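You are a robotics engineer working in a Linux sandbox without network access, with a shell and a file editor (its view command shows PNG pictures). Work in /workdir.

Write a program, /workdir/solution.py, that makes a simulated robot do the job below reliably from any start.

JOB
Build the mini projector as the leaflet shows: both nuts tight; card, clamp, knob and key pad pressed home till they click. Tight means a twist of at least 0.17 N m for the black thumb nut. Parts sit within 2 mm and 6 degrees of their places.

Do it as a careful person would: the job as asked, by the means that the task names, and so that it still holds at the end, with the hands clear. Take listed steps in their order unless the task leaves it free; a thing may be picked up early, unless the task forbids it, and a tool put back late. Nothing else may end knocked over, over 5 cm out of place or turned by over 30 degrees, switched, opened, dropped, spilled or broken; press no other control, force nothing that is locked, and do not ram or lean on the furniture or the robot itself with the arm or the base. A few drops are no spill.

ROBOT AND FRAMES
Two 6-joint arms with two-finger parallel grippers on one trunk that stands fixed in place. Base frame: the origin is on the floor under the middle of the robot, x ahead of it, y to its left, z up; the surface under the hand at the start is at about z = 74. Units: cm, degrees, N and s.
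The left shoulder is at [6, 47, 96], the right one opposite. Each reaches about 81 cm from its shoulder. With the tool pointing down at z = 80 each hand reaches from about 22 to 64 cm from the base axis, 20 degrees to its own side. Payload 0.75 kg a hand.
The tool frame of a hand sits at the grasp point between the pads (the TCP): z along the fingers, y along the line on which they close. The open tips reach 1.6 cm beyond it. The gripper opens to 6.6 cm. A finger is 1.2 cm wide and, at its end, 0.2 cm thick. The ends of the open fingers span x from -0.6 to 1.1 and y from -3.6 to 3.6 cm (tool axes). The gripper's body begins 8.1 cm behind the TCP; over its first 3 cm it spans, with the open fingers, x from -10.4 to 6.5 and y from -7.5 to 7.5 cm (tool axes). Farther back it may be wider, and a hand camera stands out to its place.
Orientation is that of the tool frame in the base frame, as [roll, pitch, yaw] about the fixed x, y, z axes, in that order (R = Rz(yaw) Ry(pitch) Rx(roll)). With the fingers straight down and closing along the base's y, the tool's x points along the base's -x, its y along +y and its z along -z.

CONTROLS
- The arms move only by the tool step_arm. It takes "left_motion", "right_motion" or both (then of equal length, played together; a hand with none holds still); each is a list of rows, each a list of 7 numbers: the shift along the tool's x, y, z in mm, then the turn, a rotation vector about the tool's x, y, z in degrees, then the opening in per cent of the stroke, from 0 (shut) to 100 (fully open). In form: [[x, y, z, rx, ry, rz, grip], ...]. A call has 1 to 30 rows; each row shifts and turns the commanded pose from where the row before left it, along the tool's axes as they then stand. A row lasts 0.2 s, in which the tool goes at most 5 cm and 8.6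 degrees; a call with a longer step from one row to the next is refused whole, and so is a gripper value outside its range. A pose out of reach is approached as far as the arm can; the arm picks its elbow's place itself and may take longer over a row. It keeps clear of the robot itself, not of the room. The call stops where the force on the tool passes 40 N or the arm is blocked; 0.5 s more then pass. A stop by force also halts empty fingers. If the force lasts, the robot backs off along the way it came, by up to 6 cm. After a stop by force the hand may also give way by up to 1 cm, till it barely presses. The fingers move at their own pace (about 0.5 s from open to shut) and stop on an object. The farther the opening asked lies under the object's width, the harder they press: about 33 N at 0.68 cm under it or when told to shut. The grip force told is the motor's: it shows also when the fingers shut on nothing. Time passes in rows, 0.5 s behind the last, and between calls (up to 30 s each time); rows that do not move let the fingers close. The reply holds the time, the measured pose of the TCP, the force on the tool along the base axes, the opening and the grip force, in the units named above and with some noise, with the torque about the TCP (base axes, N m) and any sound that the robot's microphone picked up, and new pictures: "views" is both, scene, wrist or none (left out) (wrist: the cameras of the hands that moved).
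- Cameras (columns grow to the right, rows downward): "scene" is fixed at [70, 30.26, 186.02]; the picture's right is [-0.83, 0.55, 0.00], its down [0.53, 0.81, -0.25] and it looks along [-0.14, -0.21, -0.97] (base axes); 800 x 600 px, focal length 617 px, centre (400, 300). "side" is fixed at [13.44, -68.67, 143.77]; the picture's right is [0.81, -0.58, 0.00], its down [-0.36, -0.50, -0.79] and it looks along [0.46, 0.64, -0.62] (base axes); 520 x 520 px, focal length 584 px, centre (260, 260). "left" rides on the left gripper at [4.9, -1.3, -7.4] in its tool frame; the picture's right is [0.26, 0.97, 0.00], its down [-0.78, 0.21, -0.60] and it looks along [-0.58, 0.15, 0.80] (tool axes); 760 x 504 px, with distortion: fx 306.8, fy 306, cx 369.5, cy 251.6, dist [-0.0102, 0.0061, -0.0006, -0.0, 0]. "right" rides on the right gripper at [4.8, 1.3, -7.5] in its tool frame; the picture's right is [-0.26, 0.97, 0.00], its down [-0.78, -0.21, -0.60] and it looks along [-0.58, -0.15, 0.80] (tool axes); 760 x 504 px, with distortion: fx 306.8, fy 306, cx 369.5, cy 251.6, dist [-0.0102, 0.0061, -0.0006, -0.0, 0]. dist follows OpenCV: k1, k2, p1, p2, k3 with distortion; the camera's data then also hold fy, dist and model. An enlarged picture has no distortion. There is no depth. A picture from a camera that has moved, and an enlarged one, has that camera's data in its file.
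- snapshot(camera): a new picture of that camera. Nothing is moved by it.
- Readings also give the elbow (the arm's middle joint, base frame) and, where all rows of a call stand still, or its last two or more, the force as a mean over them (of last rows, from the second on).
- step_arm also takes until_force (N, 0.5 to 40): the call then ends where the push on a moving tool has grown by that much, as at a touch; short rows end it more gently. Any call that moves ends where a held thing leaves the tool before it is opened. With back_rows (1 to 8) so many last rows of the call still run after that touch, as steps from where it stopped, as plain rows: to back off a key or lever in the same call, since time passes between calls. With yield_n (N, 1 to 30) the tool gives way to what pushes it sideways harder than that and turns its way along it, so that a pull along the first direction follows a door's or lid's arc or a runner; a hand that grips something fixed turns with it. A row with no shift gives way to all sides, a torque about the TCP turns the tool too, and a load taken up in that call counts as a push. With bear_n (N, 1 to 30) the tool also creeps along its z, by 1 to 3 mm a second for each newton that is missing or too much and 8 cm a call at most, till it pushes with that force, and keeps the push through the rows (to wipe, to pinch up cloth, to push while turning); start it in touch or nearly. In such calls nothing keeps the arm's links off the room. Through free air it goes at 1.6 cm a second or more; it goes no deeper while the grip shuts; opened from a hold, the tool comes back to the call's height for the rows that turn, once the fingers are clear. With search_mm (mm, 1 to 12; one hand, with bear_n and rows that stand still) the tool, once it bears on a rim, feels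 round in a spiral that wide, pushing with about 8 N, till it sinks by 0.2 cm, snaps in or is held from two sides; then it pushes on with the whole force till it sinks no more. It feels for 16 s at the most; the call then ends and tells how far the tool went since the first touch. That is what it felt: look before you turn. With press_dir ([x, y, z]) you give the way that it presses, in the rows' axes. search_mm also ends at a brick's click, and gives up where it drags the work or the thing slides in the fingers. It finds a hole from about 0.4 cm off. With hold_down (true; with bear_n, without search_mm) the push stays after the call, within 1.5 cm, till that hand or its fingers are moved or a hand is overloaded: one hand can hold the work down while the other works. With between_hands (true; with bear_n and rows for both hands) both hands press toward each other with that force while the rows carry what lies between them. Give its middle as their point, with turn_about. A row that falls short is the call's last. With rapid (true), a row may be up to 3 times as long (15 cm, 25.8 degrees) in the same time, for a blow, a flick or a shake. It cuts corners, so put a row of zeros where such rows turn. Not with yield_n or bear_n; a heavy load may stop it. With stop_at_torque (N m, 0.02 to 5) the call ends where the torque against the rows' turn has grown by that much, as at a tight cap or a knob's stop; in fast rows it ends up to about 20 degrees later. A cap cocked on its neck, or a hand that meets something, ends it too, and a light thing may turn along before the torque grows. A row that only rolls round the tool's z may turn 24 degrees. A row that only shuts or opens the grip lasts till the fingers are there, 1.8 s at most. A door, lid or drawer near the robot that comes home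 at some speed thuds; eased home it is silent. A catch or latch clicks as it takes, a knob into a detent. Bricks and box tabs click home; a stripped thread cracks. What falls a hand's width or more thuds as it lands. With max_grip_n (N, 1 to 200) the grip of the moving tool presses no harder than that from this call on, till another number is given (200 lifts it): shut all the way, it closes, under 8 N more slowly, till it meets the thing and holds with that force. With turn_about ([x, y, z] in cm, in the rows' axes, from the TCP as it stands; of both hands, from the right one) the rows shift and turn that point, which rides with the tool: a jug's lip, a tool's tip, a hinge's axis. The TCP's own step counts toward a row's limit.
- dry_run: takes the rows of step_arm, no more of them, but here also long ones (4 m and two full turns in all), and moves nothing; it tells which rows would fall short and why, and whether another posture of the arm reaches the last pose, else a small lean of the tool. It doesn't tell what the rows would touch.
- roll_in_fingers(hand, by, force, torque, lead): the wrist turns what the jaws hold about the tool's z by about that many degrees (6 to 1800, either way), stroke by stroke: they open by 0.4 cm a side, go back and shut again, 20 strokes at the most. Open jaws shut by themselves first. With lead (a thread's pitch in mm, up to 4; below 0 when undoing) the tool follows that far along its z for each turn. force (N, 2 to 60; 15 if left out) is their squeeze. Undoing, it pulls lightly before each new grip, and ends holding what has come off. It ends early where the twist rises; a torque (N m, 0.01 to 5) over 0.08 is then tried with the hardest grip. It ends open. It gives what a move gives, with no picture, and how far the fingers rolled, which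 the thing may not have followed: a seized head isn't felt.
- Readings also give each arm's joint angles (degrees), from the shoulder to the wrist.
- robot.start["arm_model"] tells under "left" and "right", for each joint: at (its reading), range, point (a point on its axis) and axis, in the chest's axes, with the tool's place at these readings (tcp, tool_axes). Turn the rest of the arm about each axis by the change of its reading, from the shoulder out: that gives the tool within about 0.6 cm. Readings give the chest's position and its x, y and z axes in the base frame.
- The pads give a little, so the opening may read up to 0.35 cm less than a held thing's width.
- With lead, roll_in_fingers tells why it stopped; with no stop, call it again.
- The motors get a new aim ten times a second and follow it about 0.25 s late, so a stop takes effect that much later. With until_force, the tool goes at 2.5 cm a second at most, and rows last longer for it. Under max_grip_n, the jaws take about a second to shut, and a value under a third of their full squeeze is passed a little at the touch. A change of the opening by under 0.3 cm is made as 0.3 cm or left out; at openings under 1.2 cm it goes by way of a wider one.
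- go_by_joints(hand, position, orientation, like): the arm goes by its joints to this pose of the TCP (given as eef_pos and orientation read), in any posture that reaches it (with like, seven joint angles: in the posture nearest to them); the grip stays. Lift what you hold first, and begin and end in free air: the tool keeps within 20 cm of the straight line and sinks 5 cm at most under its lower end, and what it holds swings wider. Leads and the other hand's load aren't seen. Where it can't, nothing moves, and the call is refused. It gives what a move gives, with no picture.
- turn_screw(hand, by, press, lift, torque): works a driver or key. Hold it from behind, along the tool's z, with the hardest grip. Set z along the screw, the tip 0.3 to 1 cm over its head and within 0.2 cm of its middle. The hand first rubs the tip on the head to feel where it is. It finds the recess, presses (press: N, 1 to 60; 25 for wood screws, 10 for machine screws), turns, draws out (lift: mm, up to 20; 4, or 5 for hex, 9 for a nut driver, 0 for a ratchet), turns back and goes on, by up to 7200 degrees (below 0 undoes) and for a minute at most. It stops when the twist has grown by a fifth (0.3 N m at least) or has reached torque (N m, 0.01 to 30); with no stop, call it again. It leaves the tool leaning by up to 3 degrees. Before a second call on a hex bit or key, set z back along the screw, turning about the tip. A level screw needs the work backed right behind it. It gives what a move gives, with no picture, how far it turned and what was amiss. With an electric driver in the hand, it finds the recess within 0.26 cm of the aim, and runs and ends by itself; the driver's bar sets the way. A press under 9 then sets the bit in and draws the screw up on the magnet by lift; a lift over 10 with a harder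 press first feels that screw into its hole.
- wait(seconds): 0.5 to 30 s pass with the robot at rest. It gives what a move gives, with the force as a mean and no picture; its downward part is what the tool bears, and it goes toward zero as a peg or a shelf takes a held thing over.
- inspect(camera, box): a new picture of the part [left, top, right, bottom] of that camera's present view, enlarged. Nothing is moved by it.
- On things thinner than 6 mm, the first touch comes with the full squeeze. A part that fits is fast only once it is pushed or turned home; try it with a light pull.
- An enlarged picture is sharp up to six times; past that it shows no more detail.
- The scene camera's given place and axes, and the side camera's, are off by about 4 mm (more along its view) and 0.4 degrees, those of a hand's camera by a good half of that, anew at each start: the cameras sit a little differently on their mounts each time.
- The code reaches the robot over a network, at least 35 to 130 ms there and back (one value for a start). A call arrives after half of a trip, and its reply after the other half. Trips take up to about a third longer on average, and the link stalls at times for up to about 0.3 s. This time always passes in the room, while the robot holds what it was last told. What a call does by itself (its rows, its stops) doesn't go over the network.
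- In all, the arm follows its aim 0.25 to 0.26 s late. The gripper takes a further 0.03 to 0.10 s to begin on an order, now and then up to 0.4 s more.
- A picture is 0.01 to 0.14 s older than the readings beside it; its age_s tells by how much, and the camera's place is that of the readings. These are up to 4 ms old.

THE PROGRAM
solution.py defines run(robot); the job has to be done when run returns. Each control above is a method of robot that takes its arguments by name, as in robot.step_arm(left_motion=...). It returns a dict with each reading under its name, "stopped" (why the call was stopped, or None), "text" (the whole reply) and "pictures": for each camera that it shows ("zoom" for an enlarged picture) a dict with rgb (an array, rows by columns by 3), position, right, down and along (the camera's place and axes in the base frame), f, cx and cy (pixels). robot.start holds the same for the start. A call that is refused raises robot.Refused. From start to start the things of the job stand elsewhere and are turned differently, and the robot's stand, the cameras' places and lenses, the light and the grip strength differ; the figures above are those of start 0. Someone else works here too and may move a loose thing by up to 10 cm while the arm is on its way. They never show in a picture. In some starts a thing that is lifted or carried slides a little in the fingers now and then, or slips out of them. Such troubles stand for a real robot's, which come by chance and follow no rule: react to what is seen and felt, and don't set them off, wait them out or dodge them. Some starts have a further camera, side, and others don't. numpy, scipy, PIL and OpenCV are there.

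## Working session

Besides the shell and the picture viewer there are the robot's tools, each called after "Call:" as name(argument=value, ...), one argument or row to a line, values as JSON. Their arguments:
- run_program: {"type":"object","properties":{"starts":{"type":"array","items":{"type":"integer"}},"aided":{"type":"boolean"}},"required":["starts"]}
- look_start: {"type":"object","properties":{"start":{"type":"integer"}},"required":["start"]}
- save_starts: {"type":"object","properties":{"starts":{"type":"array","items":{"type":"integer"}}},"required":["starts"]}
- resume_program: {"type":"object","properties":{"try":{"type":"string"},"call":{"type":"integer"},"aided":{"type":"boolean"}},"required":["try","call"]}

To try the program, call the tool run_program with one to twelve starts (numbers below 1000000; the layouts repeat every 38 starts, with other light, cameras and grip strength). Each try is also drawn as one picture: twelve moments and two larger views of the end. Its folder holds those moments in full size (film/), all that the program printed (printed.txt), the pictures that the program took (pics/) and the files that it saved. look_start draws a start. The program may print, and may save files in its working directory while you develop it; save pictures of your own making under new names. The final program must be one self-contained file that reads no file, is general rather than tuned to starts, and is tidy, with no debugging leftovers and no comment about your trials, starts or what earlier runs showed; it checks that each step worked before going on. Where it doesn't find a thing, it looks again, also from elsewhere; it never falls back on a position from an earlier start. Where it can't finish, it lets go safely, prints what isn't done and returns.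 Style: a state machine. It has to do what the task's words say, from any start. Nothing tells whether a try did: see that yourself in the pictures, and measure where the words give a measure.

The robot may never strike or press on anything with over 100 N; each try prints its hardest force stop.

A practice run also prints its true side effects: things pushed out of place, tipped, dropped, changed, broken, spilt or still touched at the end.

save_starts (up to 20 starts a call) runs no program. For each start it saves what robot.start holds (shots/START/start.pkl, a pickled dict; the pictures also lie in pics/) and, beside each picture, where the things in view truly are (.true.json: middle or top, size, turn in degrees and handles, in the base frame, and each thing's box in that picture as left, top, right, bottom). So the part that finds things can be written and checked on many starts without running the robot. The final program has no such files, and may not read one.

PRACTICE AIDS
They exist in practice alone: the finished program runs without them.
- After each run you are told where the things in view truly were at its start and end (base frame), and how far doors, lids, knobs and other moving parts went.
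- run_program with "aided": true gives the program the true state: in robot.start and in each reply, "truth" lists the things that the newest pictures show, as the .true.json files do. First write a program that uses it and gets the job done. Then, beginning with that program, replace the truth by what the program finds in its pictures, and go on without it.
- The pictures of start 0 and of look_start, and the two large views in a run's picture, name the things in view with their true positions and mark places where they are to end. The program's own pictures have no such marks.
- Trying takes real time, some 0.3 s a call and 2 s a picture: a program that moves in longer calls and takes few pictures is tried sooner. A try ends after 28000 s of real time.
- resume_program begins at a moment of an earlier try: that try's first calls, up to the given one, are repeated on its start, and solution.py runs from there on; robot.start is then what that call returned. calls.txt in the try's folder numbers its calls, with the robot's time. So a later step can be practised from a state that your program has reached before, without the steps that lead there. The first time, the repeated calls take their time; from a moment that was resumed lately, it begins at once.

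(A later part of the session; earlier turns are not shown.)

```bash
cd /workdir; cat src/80_job.py
```

```text
# ---------------------------------------------------------------- the job, as a state machine

IN_HAND = np.diag(np.square([0.12, 0.04, 0.12, 1.2 * DEG, 2.5 * DEG, 1.2 * DEG]))
SET_FREE, NUDGED = spread(0.12, 0.12, 2, 2), spread(0.07, 0.003, 0.02, 0.4)
ELBOW_ROOM = Shape([box(13, 10, (0, 7), GREY, True)], 5)
ROCKING = ((2.5, 0.12), (4.5, 0.22), (7.0, 0.32))
CATCH = {None: 0.0, "click": 0.2, "screw": 0.55}
STROKE, TIGHT = 160.0, 0.17
CHASSIS_WEIGHT, SHOULDER_LIMIT = 6.0, 16.2
MOST_TROUBLES = 40


class Job:
    """Each state is a method that returns the next one."""

    def __init__(self, robot):
        self.robot, self.world = robot, World(robot)
        self.planner, self.arms = Planner(self.world), self.world.arms
        self.chassis, self.bench = self.world.named("chassis"), None
        self.steps, self.troubles, self.fumbles = list(LEAFLET_STEPS), 0, 0
        self.arm = self.thing = self.leg = self.step = self.host = self.turned = None

    def run(self):
        state = self.survey
        while state:
            note("state", self, state.__name__)
            try:
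                state = state()
            except (Trouble, self.robot.Refused) as trouble:
                print("%s: %s" % (state.__name__, trouble))
                self.troubles += 1
                state = self.recover if self.troubles < MOST_TROUBLES + 5 else None
        print("not done: " + ", ".join(step.name for step in self.steps) if self.steps else "the projector is built")

    @property
    def holding(self):
        return self.thing is not None and self.thing.held

    @property
    def seating(self):
        return bool(self.step and self.leg and self.leg.final)

    @property
    def clicked(self):
        return self.seating and self.step.finish == "click" and "snap" in self.arm.heard

    # -- moving about

    def carried(self, arm):
        return [thing for thing in self.world.things if thing.parent is arm.tool]

    def travel(self, arm, pose):
        """Goes by the joints between two high poses, drawing the hand in and up as far as it takes to pass everything."""
        if arm.adrift:
            arm.jump(arm.pose)
        start, end = inverse(arm.hand, arm.pose), inverse(arm.hand, pose)
        if np.isnan([start, end]).any():
            raise Trouble("a pose is out of reach")
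        load = self.carried(arm)
        parts = [(shape, inv(arm.pose) @ T) for shape, T in arm.hand_items()] + [(thing.shape, thing.local) for thing in load]
        obstacles, tucked = self.world.obstacles(*load), np.array([0, -5, 92, 0, 93, 0])

        def pose_at(t, tuck):
            q = start + t * (end - start)
            return forward(arm.hand, q + tuck * math.sin(math.pi * t) ** 0.7 * (tucked - q) * (0, 1, 1, 1, 1, 0))

        best = (-np.inf, 0)
        for tuck in (0, 0.15, 0.35, 0.65, 1):
            poses = [pose_at(t, tuck) for t in np.linspace(0, 1, 21)]
            distance, angle = np.sum([gap(*pair) for pair in zip(poses, poses[1:])], axis=0)
            tests = np.linspace(0, 1, 3 + int(distance / 2 + angle / 20))[1:-1]
            room = min(clearance(shape, pose_at(t, tuck) @ T, obstacles, 0.8) for t in tests for shape, T in parts)
            best = max(best, (room, -tuck, max(distance / 3.5, angle / 7)))
            if room >= 0.8 or distance < 3:
                break
        count = 1 + int(1.3 * best[2])
        eased = np.linspace(0, 1, count + 1)[1:]
        arm.glide([pose_at(min(1.0, 0.35 * t + 0.65 * t * t * (3 - 2 * t)), -best[1]) for t in eased] + [pose])

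    def corners(self, arm):
        return np.vstack([apply(arm.pose, HAND_CORNERS)] + [apply(thing.pose, thing.shape.vertices) for thing in self.carried(arm)])

    def headroom(self, arm):
        """How far the hand, with what it holds, has to rise before it can travel."""
        return TRAVEL_HEIGHT - self.corners(arm)[:, 2].min()

    def rise(self, arm):
        """Brings the hand out from under the ledge and up to where it can travel, drawing it in if it is at full stretch."""
        headroom, (x, _, z) = self.headroom(arm), self.corners(arm).T
        if headroom > 0.5:
            out = shift(LEDGE_FRONT + 0.8 - x[z < LEDGE_TOP].min(initial=LEDGE_FRONT + 0.8)) @ arm.pose
            first, tops = raised(out, min(1.8, headroom)), [drawn_in(arm.hand, raised(out, headroom), distance) for distance in range(9)]
            top = next((top for top in tops if np.isfinite(strain(arm.hand, top))), first)
            arm.glide(line(arm.pose, first, 0.8) + line(first, top))

    def park(self, arm):
        if not arm.parked:
            pose = tool_down(14, -72 * MIRROR[arm.hand], 106, -70 * MIRROR[arm.hand])
            if arm.aim is None:
                arm.jump(pose)
            else:
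                self.rise(arm)
                self.travel(arm, pose)
            arm.parked = True

    def take_over(self, hand):
        """Makes this hand the working one; the other gets out of its way."""
        for arm in self.arms.values():
            if arm.hand != hand:
                self.park(arm)
        self.arm = self.arms[hand]
        self.rise(self.arm)

    def viewpoint(self, arm, point, distance, swing=0.0):
        """A pose from which the hand's camera sees a place past the ledge, turned by swing from facing away from the shoulder; or None."""
        bearing = math.atan2(*(point - SHOULDER[arm.hand])[1::-1]) / DEG
        for lean, back in ((0, 0), (15, 0), (30, 0), (0, 15), (0, 30), (0, 45)):
            pose = turn(1, back) @ turn(2, bearing) @ turn(1, -lean) @ turn(2, swing) @ turn(1, 180)
            sight = pose[:3, :3] @ unit([-0.3, 0, 1])
            pose[:3, 3] = point - distance * sight - pose[:3, :3] @ arm.mount[:3, 3]
            if (point[0] + (LEDGE_TOP - point[2]) * sight[0] / sight[2] > LEDGE_FRONT + 3
                    and strain(arm.hand, pose) < 2.5 and clearance(PALM, pose, self.world.obstacles(), 2.5) > 2):
                return pose
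        return None

    def peer(self, arm, point, distance, swing=0.0):
        """Brings a hand's camera to see a place; False if it cannot get there."""
        pose = self.viewpoint(arm, point, distance, swing)
        if pose is not None:
            if not self.carried(arm):
                arm.grip = FULL_OPENING
            self.travel(arm, pose)
        return pose is not None

    def look(self, thing, slacks):
        """Measures a thing, after the thing it sits in. Returns the picture, and which of them is not there."""
        view = self.world.view(self.arm.hand, thing.centre, thing.shape.radius + 2)
        host_seen = not thing.host or self.world.measure(view, thing.host, slacks)
        if thing.host and host_seen and self.world.measure(view, thing, SNUG, 0.22) or self.world.measure(view, thing, slacks):
            return view, None
        return view, thing if host_seen else thing.host

    def audit(self):
        moved = self.world.audit()
        if moved:
            raise Trouble("the %s has been moved" % moved[0].name)

    # -- finding things

    def calibrate(self):
        """A hand looks at a large thing from several sides, which shows the errors of its joints and camera."""
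        arm = self.arm
        large = [t for t in self.world.things if t.known and t.kind.large and t.name != "leaflet" and not t.parent]
        target = min(large, key=lambda t: np.linalg.norm(t.centre - SHOULDER[arm.hand]) - 15 * (t is self.chassis), default=None)
        for swing, distance in ((-70, 27), (0, 29), (70, 24)) if target else ():
            if self.peer(arm, target.centre, distance, swing):
                view = self.world.view(arm.hand)
                self.world.measure_fingers(view, arm)
                for thing in sorted(large, key=lambda t: t is not target):
                    if view.inside(view.project(thing.centre), 40) and np.linalg.norm(thing.centre - target.centre) < 30:
                        self.world.measure(view, thing, WIDE, 0.35)
        arm.calibrated = True
        return self.choose

    def survey(self):
        """Both arms stand aside and the scene camera looks the table over."""
        for arm in self.arms.values():
            self.park(arm)
        self.world.discover("scene")
        if self.needed():
            self.world.discover("scene", tumbled=True)
        for thing in self.world.things:
            thing.sought = False
        return self.sweep if self.needed() else self.choose

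    def needed(self):
        """The things still to be worked with whose place is not known."""
        names = {step.name for step in self.steps} | {self.chassis.name}
        return [thing for thing in self.world.things if (thing.name in names or thing.sought) and not thing.known and not thing.seated]

    def sweep(self):
        """The hands look for what the scene camera could not see."""
        for x, y in ((21, 14), (21, -14), (21, 38), (21, -36), (49, 25), (49, -25), (66, 18), (66, -18), (64, 50), (62, -42)):
            self.take_over("left" if y > 0 else "right")
            if not self.arm.calibrated:
                self.calibrate()
            if self.peer(self.arm, np.array([x, y, TABLE]), 32, math.copysign(min(70, 4 * (55 - abs(y))), y) * (x < 30)):
                self.world.discover(self.arm.hand, tumbled=self.troubles > 0)
            if not self.needed():
                return self.choose
        raise Trouble("cannot find the " + ", ".join(thing.name for thing in self.needed()))

    def examine(self):
        """Looks at a part from two sides and from close by: it may lie otherwise than it seemed."""
        thing, place, rivals, looks = self.thing, self.thing.centre, [], 0
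        self.take_over(min(HANDS, key=lambda hand: np.linalg.norm(place - SHOULDER[hand])))
        if not self.arm.calibrated:
            return self.calibrate
        for swing, distance in ((-50, 20), (50, 20), (0, 22), (-90, 24), (90, 24), (0, 32)):
            if looks < 2 and self.peer(self.arm, place, distance, swing):
                looks += 1
                if thing.parent or thing.kind.large:
                    self.look(thing, WIDE)
                else:
                    rivals = self.world.reconsider(self.close_view(), thing, rivals)
        if not thing.found:
            self.lose(thing)
        thing.doubtful = False
        return self.choose

    def lose(self, thing):
        """Gives up the place where a thing was believed to be, and looks round it."""
        self.world.phantoms += [] if thing.kind.large or thing.parent else [(thing.name, thing.pose[:2, 3])]
        self.world.forget(thing)
        self.world.discover(self.arm.hand)
        raise Trouble("the %s is not where it was" % thing.name)

    # -- deciding

    def choose(self):
        """Picks the next errand: clearing the bench, setting the chassis there, or the leaflet's next step."""
        if not self.steps or self.troubles >= MOST_TROUBLES:
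            return self.let_go if self.holding else self.finish
        if self.needed():
            return self.survey
        if self.turned is not None:
            self.take_over(self.leg.hand)
            return self.screw
        doubtful = [thing for thing in self.world.things if thing.doubtful and thing.known]
        if doubtful and not self.holding:
            self.thing, self.leg = doubtful[0], None
            return self.examine
        legs = self.carry_on() if self.holding else self.prepare() or self.next_step()
        if not legs:
            if self.holding:
                return self.let_go
            self.thing.doubtful, self.leg = True, None
            raise Trouble("no way to take the " + self.thing.name)
        self.leg = legs[0]
        note("plan", self, legs)
        self.take_over(self.leg.hand)
        self.arm.heard = ""
        return self.carry if self.holding else self.approach if self.arm.calibrated else self.calibrate

    def prepare(self):
        """The legs of the next carry that sets up the work place, if there is one."""
        self.step = self.host = None
        if len(self.steps) < len(LEAFLET_STEPS):
            return []
        if self.bench is None:
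            self.bench = self.planner.bench(self.chassis)
        hits = self.planner.in_the_way(self.bench[None])
        moving = gap(self.chassis.pose, self.bench)[0] > 3 or gap(self.chassis.pose, self.bench)[1] > 12
        self.world.reserved = [(ELBOW_ROOM, self.bench)]
        for self.thing, hit in zip(self.planner.loose_parts(), hits[:, 0]):
            if self.thing.moves < 2 and (hit and moving or self.planner.shut_in(self.thing, self.chassis, self.bench)):
                legs = self.planner.aside(self.thing)[1]
                if legs:
                    return legs
        self.thing, self.world.reserved = self.chassis, []
        if moving and not hits.any() and self.chassis.moves < 2:
            return self.planner.to_table(self.chassis, self.bench[None], np.zeros(1))[1]
        return []

    def next_step(self):
        self.step, self.world.reserved = self.steps[0], []
        self.host = self.world.named(self.step.host)
        (_, legs), self.thing = min(((self.planner.to_seat(thing, self.step, self.host), thing) for thing in self.world.things
                                     if thing.name == self.step.name and not thing.seated), key=lambda plan: plan[0][0])
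        return legs or self.make_room(self.thing)

    def make_room(self, wanted):
        """The legs that take away a loose part that keeps the hand from the wanted one, if there is one."""
        for thing, place in self.planner.blockers(wanted):
            self.world.reserved = [(ELBOW_ROOM, shift(*place))]
            legs = self.planner.aside(thing)[1]
            if legs:
                self.thing, self.step = thing, None
                return legs
        return []

    def carry_on(self):
        """The legs for a thing that is already in the hand: on to its goal, or else down on the table."""
        legs = []
        if self.step and self.fumbles < 2:
            legs = self.planner.to_seat(self.thing, self.step, self.host)[1]
        elif self.thing is self.chassis:
            legs = self.planner.to_table(self.chassis, self.bench[None], np.zeros(1))[1]
        if not legs and self.fumbles < 4:
            self.step, legs = None, self.planner.aside(self.thing)[1]
        return legs

    # -- taking

    def approach(self):
        """Goes to where the camera sees the part from close by, and checks that the plan still holds."""
        arm, thing, grip = self.arm, self.thing, self.leg.grip
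        arm.grip = min(FULL_OPENING, grip.span + 0.1 + self.leg.spare)
        pose = thing.pose @ grip.pose @ shift(z=-7.5)
        pose = raised(pose, max(0.0, TRAVEL_HEIGHT - apply(pose, HAND_CORNERS)[:, 2].min()))
        if strain(arm.hand, pose) > 20 or clearance(PALM, pose, self.world.obstacles()) < 0.8:
            pose = raised(thing.pose @ grip.pose, lift_for(thing.shape, thing.pose))
        self.travel(arm, pose)
        before = thing.pose
< truncated lines 307-375 >
...d the place it goes to."""
        view = self.close_view()
        self.check_hold(view, lead)
        if self.seating and host_in_view:
            self.sight_work(view)

    def sight_work(self, view):
        if not self.world.measure(view, self.chassis, NARROW):
            self.world.forget(self.chassis)
            raise Trouble("the %s is not where it was" % self.chassis.name)
        if self.host is not self.chassis:
            self.world.measure(view, self.host, SNUG)

    def carry(self):
        """Brings the part over its goal. If it has slid in the fingers, the plan is made anew."""
        arm, thing = self.arm, self.thing
        pose = raised(self.goal(), lift_for(thing.shape, self.leg.goal))
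        beside = [shift(*side * pose[:2, 1]) @ pose for side in (13, -13)] if self.seating and thing.kind.large else [pose]
        self.travel(arm, min(beside, key=lambda T: strain(arm.hand, T) + gap(T, arm.pose)[0] / 30))
        self.sight()
        if not self.seating:
            self.audit()
        distance, angle = gap(inv(squared(thing.local, thing.grip)), self.leg.grip.pose)
        if (distance > 0.45 or angle > 8) and self.fumbles < 3:
            self.fumbles += 0.5
            return self.choose
        if len(beside) > 1:
            arm.glide(line(arm.pose, raised(self.goal(), lift_for(thing.shape, self.leg.goal))))
        return self.insert if self.seating else self.set_down

    def height(self):
        """How far the held part's foot is above its place."""
        return -self.arm.miss(self.goal(), self.thing.local[:3, 3])[2]

    def way_down(self, gate):
        """Poses that bring the held part squarely over a gate and down toward it."""
        arm = self.arm
        above = raised(gate, max(arm.pose[2, 3] - gate[2, 3], 2 * RUN_IN))
        return line(arm.pose, above) + line(above, raised(gate, 2 * RUN_IN))

    def set_down(self):
        arm, goal = self.arm, self.goal()
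        arm.line_up(goal, self.way_down(goal), 0.0)
        arm.creep(goal, 0.3, 0.5)
        arm.creep(goal, -0.3)
        return self.release

    def insert(self):
        """Lowers the part into its seat. If it cannot be rocked in, it is lifted and aimed anew."""
        arm, depth, large = self.arm, self.step.depth, self.thing.kind.large
        for attempt in range(4):
            mouth = 5.6 if large and not attempt else depth
            gate = raised(self.goal(), mouth)
            arm.line_up(gate, self.way_down(gate), 0.5 if large else 1.0)
            self.sight(not large, 1.18 if attempt % 2 else 1.45)
            gate = raised(self.goal(), mouth)
            for height, gain in ((2.2, 0.5), (1.2, 0.4), (0.75, 0.5), (0.35, 0.4), (-0.5, 0.0)):
                if height + depth - mouth < arm.height - 0.3:
                    arm.creep(gate, height + depth - mouth, gain)
            note("descend", self, self.height(), depth, arm.miss(self.goal(), self.thing.local[:3, 3]))
            if self.height() < depth - 0.35 and self.step.finish != "screw":
                arm.creep(gate, -mouth - (0.25 if self.step.finish or large else 0.1))
            if self.work_in():
                return self.press if self.step.finish == "click" else self.release
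        raise Trouble("the %s does not enter its seat" % self.thing.name)

    def rock_down(self, levels):
        """Rocks the part toward the bottom of its guides, more firmly while it sticks."""
        arm, catch, levels = self.arm, CATCH[self.step.finish], list(levels)
        for _ in range(3 * len(levels)):
            if not levels or self.clicked or self.height() < max(catch + 0.12, 0.22):
                break
            before, (force, size) = self.height(), levels[0]
            arm.rock(raised(self.goal(), max(catch, before - 0.3)), force, size if before > self.step.depth - 0.4 else min(size, 0.15))
            note("rock", self, len(ROCKING) - len(levels), before)
            if self.height() > before - 0.15:
                levels.pop(0)

    def work_in(self):
        """True once the part is well inside its guides. A picture tells whether it has only slid up in the fingers."""
        self.rock_down(ROCKING)
        if not self.clicked:
            before, height = self.thing.local, self.height()
            self.world.measure(self.close_view(), self.thing, NARROW, lead=1.6)
            if gap(before, self.thing.local)[1] > 9:
                raise Trouble("the %s has turned in the fingers" % self.thing.name)
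            if self.height() > height + 0.12:
                self.rock_down(ROCKING[:2])
        return self.clicked or self.height() < self.step.depth - (0.2 if self.step.finish else 0.4)

    def press(self):
        """Pushes the part home through the grip, harder and harder until it clicks."""
        arm = self.arm
        pose = raised(arm.pose, -max(0.0, min(self.height(), 0.25)))
        for force in (10, 15, 20):
            note("press", self, force, self.height())
            if self.clicked:
                break
            arm.send([arm.leaning(pose, force)] * 2)
        note("press", self, 0, self.height())
        return self.release

    def release(self):
        arm, thing = self.arm, self.thing
        if self.seating:
            arm.send([arm.leaning(arm.pose, 0)])
            thing.attach(self.host, thing.pose, SET_FREE)
            self.chassis.loosen(NUDGED)
        else:
            held_at = thing.pose
            self.world.lay(thing, held_at)
            thing.fade(0.0, spread(0.4, 0.02, 0.1, 3))
            thing.moves += 1
            thing.doubtful = gap(held_at, thing.pose)[1] > 8 or thing.kind.rest_near(held_at)[0] >= thing.kind.usual
        if self.seating and self.step.finish == "screw":
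            self.turned = 0.0
            return self.screw
        self.withdraw(self.leg.grip.span + (0.5 if self.seating else 1.0))
        if self.seating and self.step.finish == "click" and not self.clicked:
            return self.push_home
        return self.verify if self.seating else self.choose

    def withdraw(self, opening):
        """Opens the fingers and draws them off, going on past the stop that tells of the thing leaving them."""
        arm = self.arm
        arm.set_grip(opening)
        top = raised(arm.pose, max(5.0, self.headroom(arm)), way_out(arm.pose))
        try:
            arm.glide(line(arm.pose, top, 1.5))
        except Trouble:
            arm.glide(line(arm.pose, top, 1.5))

    def round_nut(self):
        """The tool pose with the fingers round the nut on its stud, and the wrist at the start of a stroke."""
        pose = shift(*apply(self.host.pose, self.step.seat[:3, 3])) @ turn(0, 180) @ shift(z=-TIP - 0.55)
        return pose @ turn(2, -STROKE - MIRROR[self.arm.hand] * self.arm.angles(pose)[5]) @ shift(-0.1)

    def return_to_nut(self):
        """Comes back from above, once the nut shows on its stud."""
        arm, thing = self.arm, self.thing
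        self.travel(arm, raised(self.round_nut(), 7))
        gone = self.look(thing, WIDE)[1]
        if gone:
            self.world.forget(gone)
        if gone is thing or not gone and np.linalg.norm((thing.local - self.step.seat)[:2, 3]) > 0.35:
            self.turned = None
        if gone or self.turned is None:
            raise Trouble("the nut does not show on its stud")
        arm.glide(line(arm.pose, self.round_nut(), 1.0))

    def regrip(self):
        """Opens the fingers, winds the wrist back, looks where the stud is now and takes the nut anew."""
        arm = self.arm
        arm.set_grip(3.8)
        if arm.miss(self.round_nut())[2] < -2:
            self.return_to_nut()
        else:
            arm.play(arm.roll_rows(-STROKE - arm.roll, 24))
        before = self.round_nut()
        self.chassis.loosen(NUDGED * 9)
        self.sight_work(self.close_view())
        pose = self.round_nut()
        if gap(before, pose)[0] > 0.8:
            return False
        arm.glide([pose] * 2)
        for _ in range(3):
            if np.linalg.norm(arm.miss(pose)) > 0.13:
                arm.settle(pose)
        arm.set_grip(0)
        return self.leg.grip.width - 0.45 < arm.opening < self.leg.grip.width + 0.25

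    def screw(self):
        """Runs the nut down stroke by stroke till the twist stops the wrist, then makes sure of that twist."""
        arm, limit = self.arm, TIGHT + 0.05
        for _ in range(14):
            if not self.regrip():
                break
            stopped = arm.play(arm.roll_rows(2 * STROKE, 24 if self.turned < 1400 else 11), stop_at_torque=limit)
            self.turned += arm.roll + STROKE
            note("stroke", self, self.turned, stopped)
            if not self.fingers_full() or stopped and "torque" not in stopped:
                break
            for _ in range(4 if stopped or arm.twist > TIGHT else 0):
                arm.play(arm.roll_rows(2.5, 1.25) + arm.rows_to([arm.aim] * 2))
                note("stroke", self, self.turned, "")
                if arm.twist > limit + 0.03:
                    self.withdraw(3.8)
                    return self.verify
            if stopped and self.turned > 1800:
                limit = max(TIGHT, limit - 0.02)
        self.world.forget(self.chassis)
        self.withdraw(3.8)
        raise Trouble("the nut is not tight yet")

    def push_home(self):
        """Presses on the part's top with the shut fingertips until it clicks."""
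        arm, thing = self.arm, self.thing
        for _ in range(2):
            if self.look(thing, NARROW)[1] or gap(thing.local, self.seat())[0] > 1.2:
                break
            top = apply(thing.pose, (0, 0, thing.shape.high[2]))
            bearing = math.atan2(*(top - SHOULDER[arm.hand])[1::-1]) / DEG
            pose = min((shift(*top) @ turn(2, bearing) @ turn(1, -lean) @ turn(2, heading(thing.pose) + half - bearing) @ turn(1, 180)
                        @ shift(-TIP_MIDDLE, 0, -TIP) for lean in (0, 10, 20) for half in (0, 180)), key=lambda T: strain(arm.hand, T))
            arm.grip = 0.0
            self.travel(arm, raised(pose, 5))
            arm.line_up(pose, self.way_down(pose))
            arm.creep(pose, 0.4, 0.5)
            arm.creep(pose, -0.2)
            for force in (14, 20, 25, 29, 33, 37, 41):
                stopped = arm.play(arm.rows_to([arm.leaning(pose, force)] * 2))
                note("press", self, force, -arm.miss(pose)[2])
                if stopped or self.clicked:
                    break
            arm.send([arm.leaning(arm.pose, 0)])
            arm.glide(line(arm.pose, raised(pose, 5), 1.5))
            arm.set_grip(3.0)
            if self.clicked:
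                break
        return self.verify

    def seat(self):
        """The part's place in its host's frame, turned as the part is."""
        return min((self.step.seat @ twin for twin in self.thing.kind.twins), key=lambda T: gap(T, self.thing.local)[1])

    def shows_seated(self):
        """Looks at the seat, from other sides too if a picture does not tell. Two pictures that agree on another
        pose, or one that is very clear about it, put the part there."""
        thing, seat, best, strays = self.thing, self.seat(), 0.0, []
        for swing in (None, 60, -60, 0):
            if swing is None or self.peer(self.arm, apply(self.host.pose @ seat, thing.shape.centre), 22, swing):
                view = self.close_view()
                self.world.measure(view, self.chassis, SNUG if thing.kind.large else NARROW)
                snug, loose = self.world.sits(view, thing, self.host.pose @ seat)
                if snug > max(0.25, loose.merit - 0.07) and not strays or (self.turned or 0) > 1400:
                    return True
                best, stray = max(best, snug), inv(self.host.pose) @ loose.pose
                sunk = apply(stray, thing.shape.centre)[2] < apply(seat, thing.shape.centre)[2] - 0.12
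                if loose.merit > max(0.27, snug + 0.04) and not sunk and not thing.kind.alike(stray, seat, 0.17):
                    if any(thing.kind.alike(stray, other, 0.2) for _, other in strays):
                        best = 0.0
                        break
                    strays.append((loose.merit, stray))
                elif snug > 0.25:
                    return True
        merit, stray = max(strays, key=lambda pair: pair[0], default=(0.0, None))
        if best > max(0.22, merit / 2):
            return True
        if strays:
            thing.attach(self.host, self.host.pose @ stray, spread(0.2, 0.2, 3, 3))
        else:
            self.world.forget(thing)
        return False

    def verify(self):
        """A step is done when the part has clicked or, if it has no catch, shows in its seat."""
        thing, seat = self.thing, self.seat()
        if not self.clicked and not self.shows_seated():
            raise Trouble("the %s does not sit in its place" % thing.name)
        if self.step.finish == "click" and not self.clicked:
            raise Trouble("the %s has not clicked" % thing.name)
        thing.attach(self.host, self.host.pose @ seat, spread(0.025, 0.01, 0.2, 0.3))
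        thing.seated, self.turned, self.arm.heard = True, None, ""
        note("seated", self)
        if self.steps.pop(0).name == "cover":
            self.world.close_up(self.chassis)
        return self.choose

    # -- when something went wrong

    def recover(self):
        """Gets the hand clear. What it still holds, it keeps."""
        arm, thing = self.arm, self.thing
        if arm is None:
            return self.choose
        arm.set_grip(arm.grip)
        if self.clicked:
            return self.release
        if self.holding and not self.fingers_full():
            self.world.forget(thing)
        if self.carried(arm):
            self.fumbles += 1
        else:
            arm.set_grip(max(arm.grip, arm.opening + 0.6), max_grip_n=200)
        if self.leg and thing:
            thing.shunned.append((self.leg.hand, self.leg.grip.pose))
        self.rise(arm)
        return self.choose

    def let_go(self):
        """Lowers what is held till it touches a free part of the table, and opens the fingers."""
        thing = self.thing
        self.take_over(thing.parent.parent.hand)
        arm = self.arm
        spots = np.array([(x, y) for x in range(24, 60, 3) for y in range(-36, 46, 3)], float)
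        poses = np.array([shift(*spot - thing.centre[:2]) @ arm.pose for spot in spots])
        room = np.minimum(self.world.room(spots, thing) - thing.shape.radius, 4)
        self.travel(arm, poses[np.argmax(room - strain(arm.hand, poses))])
        low = raised(arm.pose, self.headroom(arm) - (TRAVEL_HEIGHT - TABLE) - 0.3)
        arm.play(arm.rows_to(arm.aims_along([arm.angles(pose) for pose in line(arm.pose, low, 1.0)])), until_force=12)
        self.world.forget(thing)
        arm.set_grip(arm.opening + 1.0)
        self.rise(arm)
        return self.choose

    def finish(self):
        for arm in self.arms.values():
            self.park(arm)


def run(robot):
    Job(robot).run()
```

```bash
cd /workdir; sed -n 300,380p src/80_job.py; cat src/55_arm.py
```

```text
        arm.grip = min(FULL_OPENING, grip.span + 0.1 + self.leg.spare)
        pose = thing.pose @ grip.pose @ shift(z=-7.5)
        pose = raised(pose, max(0.0, TRAVEL_HEIGHT - apply(pose, HAND_CORNERS)[:, 2].min()))
        if strain(arm.hand, pose) > 20 or clearance(PALM, pose, self.world.obstacles()) < 0.8:
            pose = raised(thing.pose @ grip.pose, lift_for(thing.shape, thing.pose))
        self.travel(arm, pose)
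        before = thing.pose
        view, gone = self.look(thing, WIDE)
        if gone:
            self.lose(gone)
        self.audit()
        distance, angle = gap(before, thing.pose)
        flipped = thing.kind.lopsided and not thing.parent and self.world.turned_round(view, thing)
        return self.choose if flipped or distance > 2 or angle > 10 else self.grasp

    def grasp(self):
        """Looks once more from just above the part, sinks round it and shuts the fingers."""
        arm, thing, grip = self.arm, self.thing, self.leg.grip
        pose = thing.pose @ grip.pose
        up = way_out(pose)
        clear = ((apply(thing.pose, thing.shape.vertices) - apply(pose, PINCH)) @ up).max()
        gate = raised(pose, clear, up)
        above = raised(gate, max(2 * RUN_IN, min(lift_for(thing.shape, thing.pose) - clear, arm.pose[2, 3] - gate[2, 3])), up)
        arm.line_up(gate, line(arm.pose, above) * (gap(arm.pose, above)[0] > 1.5) + line(above, raised(gate, 2 * RUN_IN, up)), up=up)
        if self.look(thing, NARROW)[1] or gap(pose, thing.pose @ grip.pose)[0] > 0.6:
            raise Trouble("the %s has moved" % thing.name)
        pose = thing.pose @ grip.pose
        arm.creep(raised(pose, clear, up), 0.4, 0.5)
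        arm.creep(raised(pose, clear, up), -clear, 0.3, until_force=15)
        if np.linalg.norm(arm.miss(pose)[:2]) > 0.25 or not -0.12 < arm.miss(pose)[2] < 0.25:
            arm.settle(pose)
        if np.linalg.norm(arm.miss(pose)) > 0.45:
            raise Trouble("the fingers do not get down to the " + thing.name)
        arm.set_grip(grip.width - 0.9, max_grip_n=200)
        note("grip", self)
        if not max(grip.width - 0.45, 0.15) < arm.opening < grip.span + 0.25:
            raise Trouble("the fingers did not close on the " + thing.name)
        turned = np.clip((grip.span - arm.opening - 0.1) / (grip.span - grip.width), 0, 1) if grip.span > grip.width else 1.0
        thing.attach(arm.tool, arm.pose @ squared(inv(arm.pose) @ thing.pose, grip, turned), IN_HAND * (9 if grip.span > grip.width else 1))
        thing.grip, self.fumbles = grip, 0
        return self.lift

    def lift(self):
        """Lifts the part. Where the chassis is too far out for the shoulder, it is first slid in."""
        arm, thing = self.arm, self.thing
        excess = arm.shoulder_torque(CHASSIS_WEIGHT) - SHOULDER_LIMIT
        if thing is self.chassis and excess > 0:
            arm.glide(line(arm.pose, drawn_in(arm.hand, raised(arm.pose, 0.3), 1.0 + 5 * excess), 0.6))
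        self.rise(arm)
        if self.leg.grip.span > self.leg.grip.width or thing.kind.large:
            self.check_hold(self.world.view(arm.hand, thing.centre, thing.shape.radius + 2))
        return self.carry

    def fingers_full(self):
        return self.arm.opening > max(self.thing.grip.width - 0.55, 0.12)

    def check_hold(self, view, lead=1.18):
        if not self.fingers_full():
            raise Trouble("the %s has left the fingers" % self.thing.name)
        if not self.world.measure(view, self.thing, NARROW + ((0.8, 30),), 0.2, lead):
            raise Trouble("the %s does not show in the fingers" % self.thing.name)

    # -- placing

    def goal(self):
        """The tool pose that would put the held part in its place."""
        goal = self.leg.goal
        if self.seating:
            goal = min((self.host.pose @ self.step.seat @ twin for twin in self.thing.kind.twins), key=lambda T: gap(T, goal)[1])
        return goal @ inv(self.thing.local)

    def close_view(self):
        return self.world.view(self.arm.hand, self.thing.centre, 12 if self.thing.kind.large else 6.5)

    def sight(self, host_in_view=True, lead=1.18):
        """One picture for both the held part and the place it goes to."""
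        view = self.close_view()
        self.check_hold(view, lead)
        if self.seating and host_in_view:
            self.sight_work(view)



# ---------------------------------------------------------------- arms

RUN_IN = 1.2


class Trouble(Exception):
    """A step did not work out; the state machine looks again and retries."""


def pose_of(reply, hand):
    T = shift(*reply[hand + "_eef_pos"])
    T[:3, :3] = Rotation.from_euler("xyz", reply[hand + "_orientation"], degrees=True).as_matrix()
    return T


def line(A, B, step=2.5):
    """Poses from A (left out) to B, slowing toward the end."""
    distance, angle = gap(A, B)
    count = math.ceil(1.5 * max(distance / step, angle / 6.0, 0.1))
    return [blend(A, B, 1 - (1 - (i + 1) / count) ** 1.5) for i in range(count)]


class Arm:
    """Moves the true tool pose, making up for the joints' offsets, sag and friction."""

    SAG = np.array([0.0, -0.115, -0.14, -0.8, -0.8, 0.0])
    FRICTION = np.array([0.25, 0.7, 0.4, 0.12, 0.15, 0.3])
    STICKY = np.array([0.2, 0.2, 0.2, 0.06, 0.06, 0.3])
    RUN_UP = np.array([0.35, 0.4, 0.35, 0.25, 0.25, 0.6])
    STIFFNESS = np.array([2.0, 4.3, 2.1, 0.43, 1.0, 0.3])
    WRIST = np.array([0, 0, 0, 1, 1, 1])
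    FLEX = spread(0.025, 0.025, 0.1, 0.06)

    def __init__(self, robot, belief, hand):
        self.robot, self.hand = robot, hand
        self.joints = Joints(belief, hand)
        self.tool = Frame(belief, self.joints, np.eye(4), self.FLEX)
        self.aim, self.grip, self.heard = None, FULL_OPENING, ""
        self.way, self.bias, self.slant, self.height, self.up = np.ones(6), np.zeros(3), np.zeros(6), 0.0, UP
        self.calibrated = self.parked = False
        self.adrift = True
        self.take(robot.start)
        self.mount = inv(pose_of(robot.start, hand)) @ camera_pose(robot.start["pictures"][hand])
        self.camera = Frame(belief, self.tool, self.mount, spread(0.2, 0.25, 0.15, 0.15))

    @property
    def pose(self):
        return self.tool.pose

    @property
    def roll(self):
        return MIRROR[self.hand] * self.joints.read[5]

    def shoulder_torque(self, weight):
        """What the shoulder has to bear (N m) with this weight (N) in the hand."""
        return gravity_torques(self.hand, self.joints.read)[1] - weight * jacobian(self.hand, self.joints.read)[2, 1] / 100

    def hand_items(self):
        return [(jaws(round(self.opening, 1)), self.pose), (PALM, self.pose)]

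    def link_items(self):
        frames = link_frames(self.hand, self.joints.read)
        return [(UPPER_LINK, frames[1]), (FORE_LINK, frames[2])]

    def take(self, reply):
        self.reply, self.opening = reply, reply[self.hand + "_opening"]
        self.force = np.array(reply.get(self.hand + "_mean force", reply[self.hand + "_contact_force"]))
        self.twist = -pose_of(reply, self.hand)[:3, 2] @ reply[self.hand + "_wrist_torque"]
        self.heard += reply["text"]
        read = inverse(self.hand, pose_of(reply, self.hand))
        told = np.delete(reply[self.hand + "_joint angles"], 2)
        self.follow(read if np.abs(read - told).max() < 3 else told)
        if reply["stopped"]:
            sag = self.SAG * gravity_torques(self.hand, self.joints.read)
            self.aim = forward(self.hand, self.joints.read + sag - np.clip(sag, -self.FRICTION, self.FRICTION))
            self.bias, self.adrift = np.zeros(3), True
        return reply

    def follow(self, read):
        before = self.joints.pose
        self.joints.take(read)
        distance, angle = gap(before, self.joints.pose)
        keep = math.exp(-distance / 25 - angle / 60)
        self.tool.fade(keep, self.FLEX)
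        self.tool.local = from_twist(keep * to_twist(self.tool.local))

    def angles(self, pose):
        """The joint readings at which the tool truly has this pose."""
        q = inverse(self.hand, pose @ inv(self.tool.local))
        if np.isnan(q).any():
            raise Trouble("a pose is out of reach")
        return q - self.joints.offsets - Joints.BENDING * gravity_torques(self.hand, q)

    def aim_for(self, q):
        """The pose to command so that the joints, turning the way they do, come to rest at these readings."""
        return shift(*self.bias) @ forward(self.hand, q + self.SAG * gravity_torques(self.hand, q) + self.FRICTION * self.way)

    def row(self, step):
        self.aim = self.aim @ from_twist(step)
        return [*step[:3] * 10, *step[3:] / DEG, min(100.0, 100 * self.grip / FULL_OPENING)]

    def rows_to(self, aims):
        rows = []
        for target in aims:
            distance, angle = gap(self.aim, target)
            for left in range(math.ceil(max(distance / 4.8, angle / 8.3, 0.5)), 0, -1):
                rows.append(self.row(to_twist(inv(self.aim) @ target) / left))
        return rows

    def roll_rows(self, degrees, pace):
        count = math.ceil(abs(degrees) / pace)
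        return [self.row(np.r_[0, 0, 0, 0, 0, degrees / count * DEG]) for _ in range(count)]

    def play(self, rows, **options):
        """Runs rows; returns why they were stopped, if they were."""
        self.parked = False
        for first in range(0, len(rows), 30):
            motion = {self.hand + "_motion": np.array(rows[first:first + 30]).tolist()}
            if self.take(self.robot.step_arm(**motion, **options))["stopped"]:
                break
        return self.reply["stopped"]

    def send(self, aims, **options):
        if self.play(self.rows_to(aims), **options):
            raise Trouble("the %s arm %s" % (self.hand, self.reply["stopped"]))

    def jump(self, pose):
        """Goes by the joints through free air. That makes the commanded pose known again, as it is not after a stop."""
        q, self.bias = self.angles(pose), np.zeros(3)
        aim = self.aim_for(q)
        angles = Rotation.from_matrix(aim[:3, :3]).as_euler("xyz", degrees=True)
        reply = self.robot.go_by_joints(hand=self.hand, position=aim[:3, 3].tolist(), orientation=angles.tolist(),
                                        like=np.insert(q, 2, 0).tolist())
        self.aim, self.adrift = aim, False
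        self.take(reply)

    def aims_along(self, path):
        """Commands for a path of joint readings. A joint that would have to turn back only a little stays."""
        expected, aims = self.joints.read, []
        for q in path:
            moves = ((q - expected) * self.way > 0) | (np.abs(q - expected) > self.STICKY)
            self.way = np.where(moves, np.sign(q - expected), self.way)
            expected = np.where(moves, q, expected)
            aims.append(self.aim_for(expected))
        return aims

    def glide(self, poses, **options):
        """Follows true tool poses."""
        self.send(self.aims_along([self.angles(pose) for pose in poses]), **options)

    def leaning(self, pose, force):
        """The command that keeps the tool at a pose while it bears straight down with this force."""
        q = self.angles(pose)
        torques = -force * jacobian(self.hand, q)[2] / 100
        self.way = np.where(np.abs(torques) > 0.3 * self.STIFFNESS * self.FRICTION, np.sign(torques), self.way)
        return self.aim_for(q + torques / self.STIFFNESS)

    def slanted(self, gate, height):
        return self.angles(raised(gate, height, self.up)) - np.clip(height / RUN_IN, 0, 1.4) * self.slant

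    def line_up(self, gate, path, scale=1.0, up=UP):
        """Follows a path to above a gate pose and starts down toward it. Each joint gets a run-up, so that it
        keeps turning one way from here on and its friction stays the same."""
        self.up, natural = up, self.angles(gate) - self.angles(raised(gate, RUN_IN, up))
        way = np.where(np.abs(natural) > 0.06, np.sign(natural), self.way)
        self.slant, self.height = scale * way * np.maximum(self.RUN_UP - np.abs(natural), 0), 1.5 * RUN_IN
        aims = self.aims_along([self.angles(pose) - 1.4 * self.slant for pose in path + [raised(gate, self.height, up)]])
        self.way = way
        self.creep(gate, RUN_IN, 0.8, aims)

    def creep(self, gate, height, gain=0.0, lead=(), **options):
        """Sinks to this height over the gate, and learns with this gain how far the tool falls short of its aim."""
        heights = np.linspace(self.height, height, 1 + max(2, math.ceil(abs(self.height - height) / 0.35)))[1:]
        self.height = height
        self.send([*lead] + [self.aim_for(self.slanted(gate, h)) for h in heights], **options)
        error = forward(self.hand, self.slanted(gate, height))[:3, 3] - forward(self.hand, self.joints.read)[:3, 3]
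        note("servo", self, error)
        if np.linalg.norm(error) < (1.2 if lead else 0.7):
            self.bias = np.clip(self.bias + gain * error, -0.9, 0.9)

    def settle(self, pose):
        """Makes up for most of what the tool misses a pose by, but for no more than a few millimetres."""
        error = self.angles(pose) - self.joints.read
        error *= min(0.8, 0.4 / max(1e-6, np.linalg.norm(self.miss(pose))))
        way = np.where(np.abs(error) > self.STICKY, np.sign(error), self.way)
        change = np.where(error * way > 0, error, 0) + self.FRICTION * (way - self.way)
        self.way = way
        self.send([forward(self.hand, inverse(self.hand, self.aim) + change)] * 2)
        note("servo", self, self.miss(pose))

    def rock(self, pose, force, size):
        """Bears down at a pose while the wrist circles the tips by up to size (cm) and twists them to and fro."""
        q = inverse(self.hand, self.leaning(pose, force)) - self.FRICTION * self.way * self.WRIST
        self.way, aims = self.way * (1 - self.WRIST), []
        for k, share in enumerate(np.r_[np.linspace(0.25, 1, 7), np.ones(6), 0.7, 0.4, 0]):
            swing = np.array([0, 0, 0, math.cos(k), math.sin(k), math.sin(1.4 * k)])
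            reach = self.FRICTION + size / DEG / np.array([1, 1, 1, HAND_LENGTH * max(0.5, math.sin(q[4] * DEG)), HAND_LENGTH, 5.5])
            aims.append(forward(self.hand, q + share * swing * reach))
        self.send(aims)

    def miss(self, pose, point=(0, 0, TIP)):
        """How far a point that rides on the tool is from where this tool pose would put it."""
        return apply(pose, point) - apply(self.pose, point)

    def set_grip(self, opening, **options):
        self.grip = min(max(opening, 0.0), FULL_OPENING)
        self.send([self.aim] * 2, **options)
```

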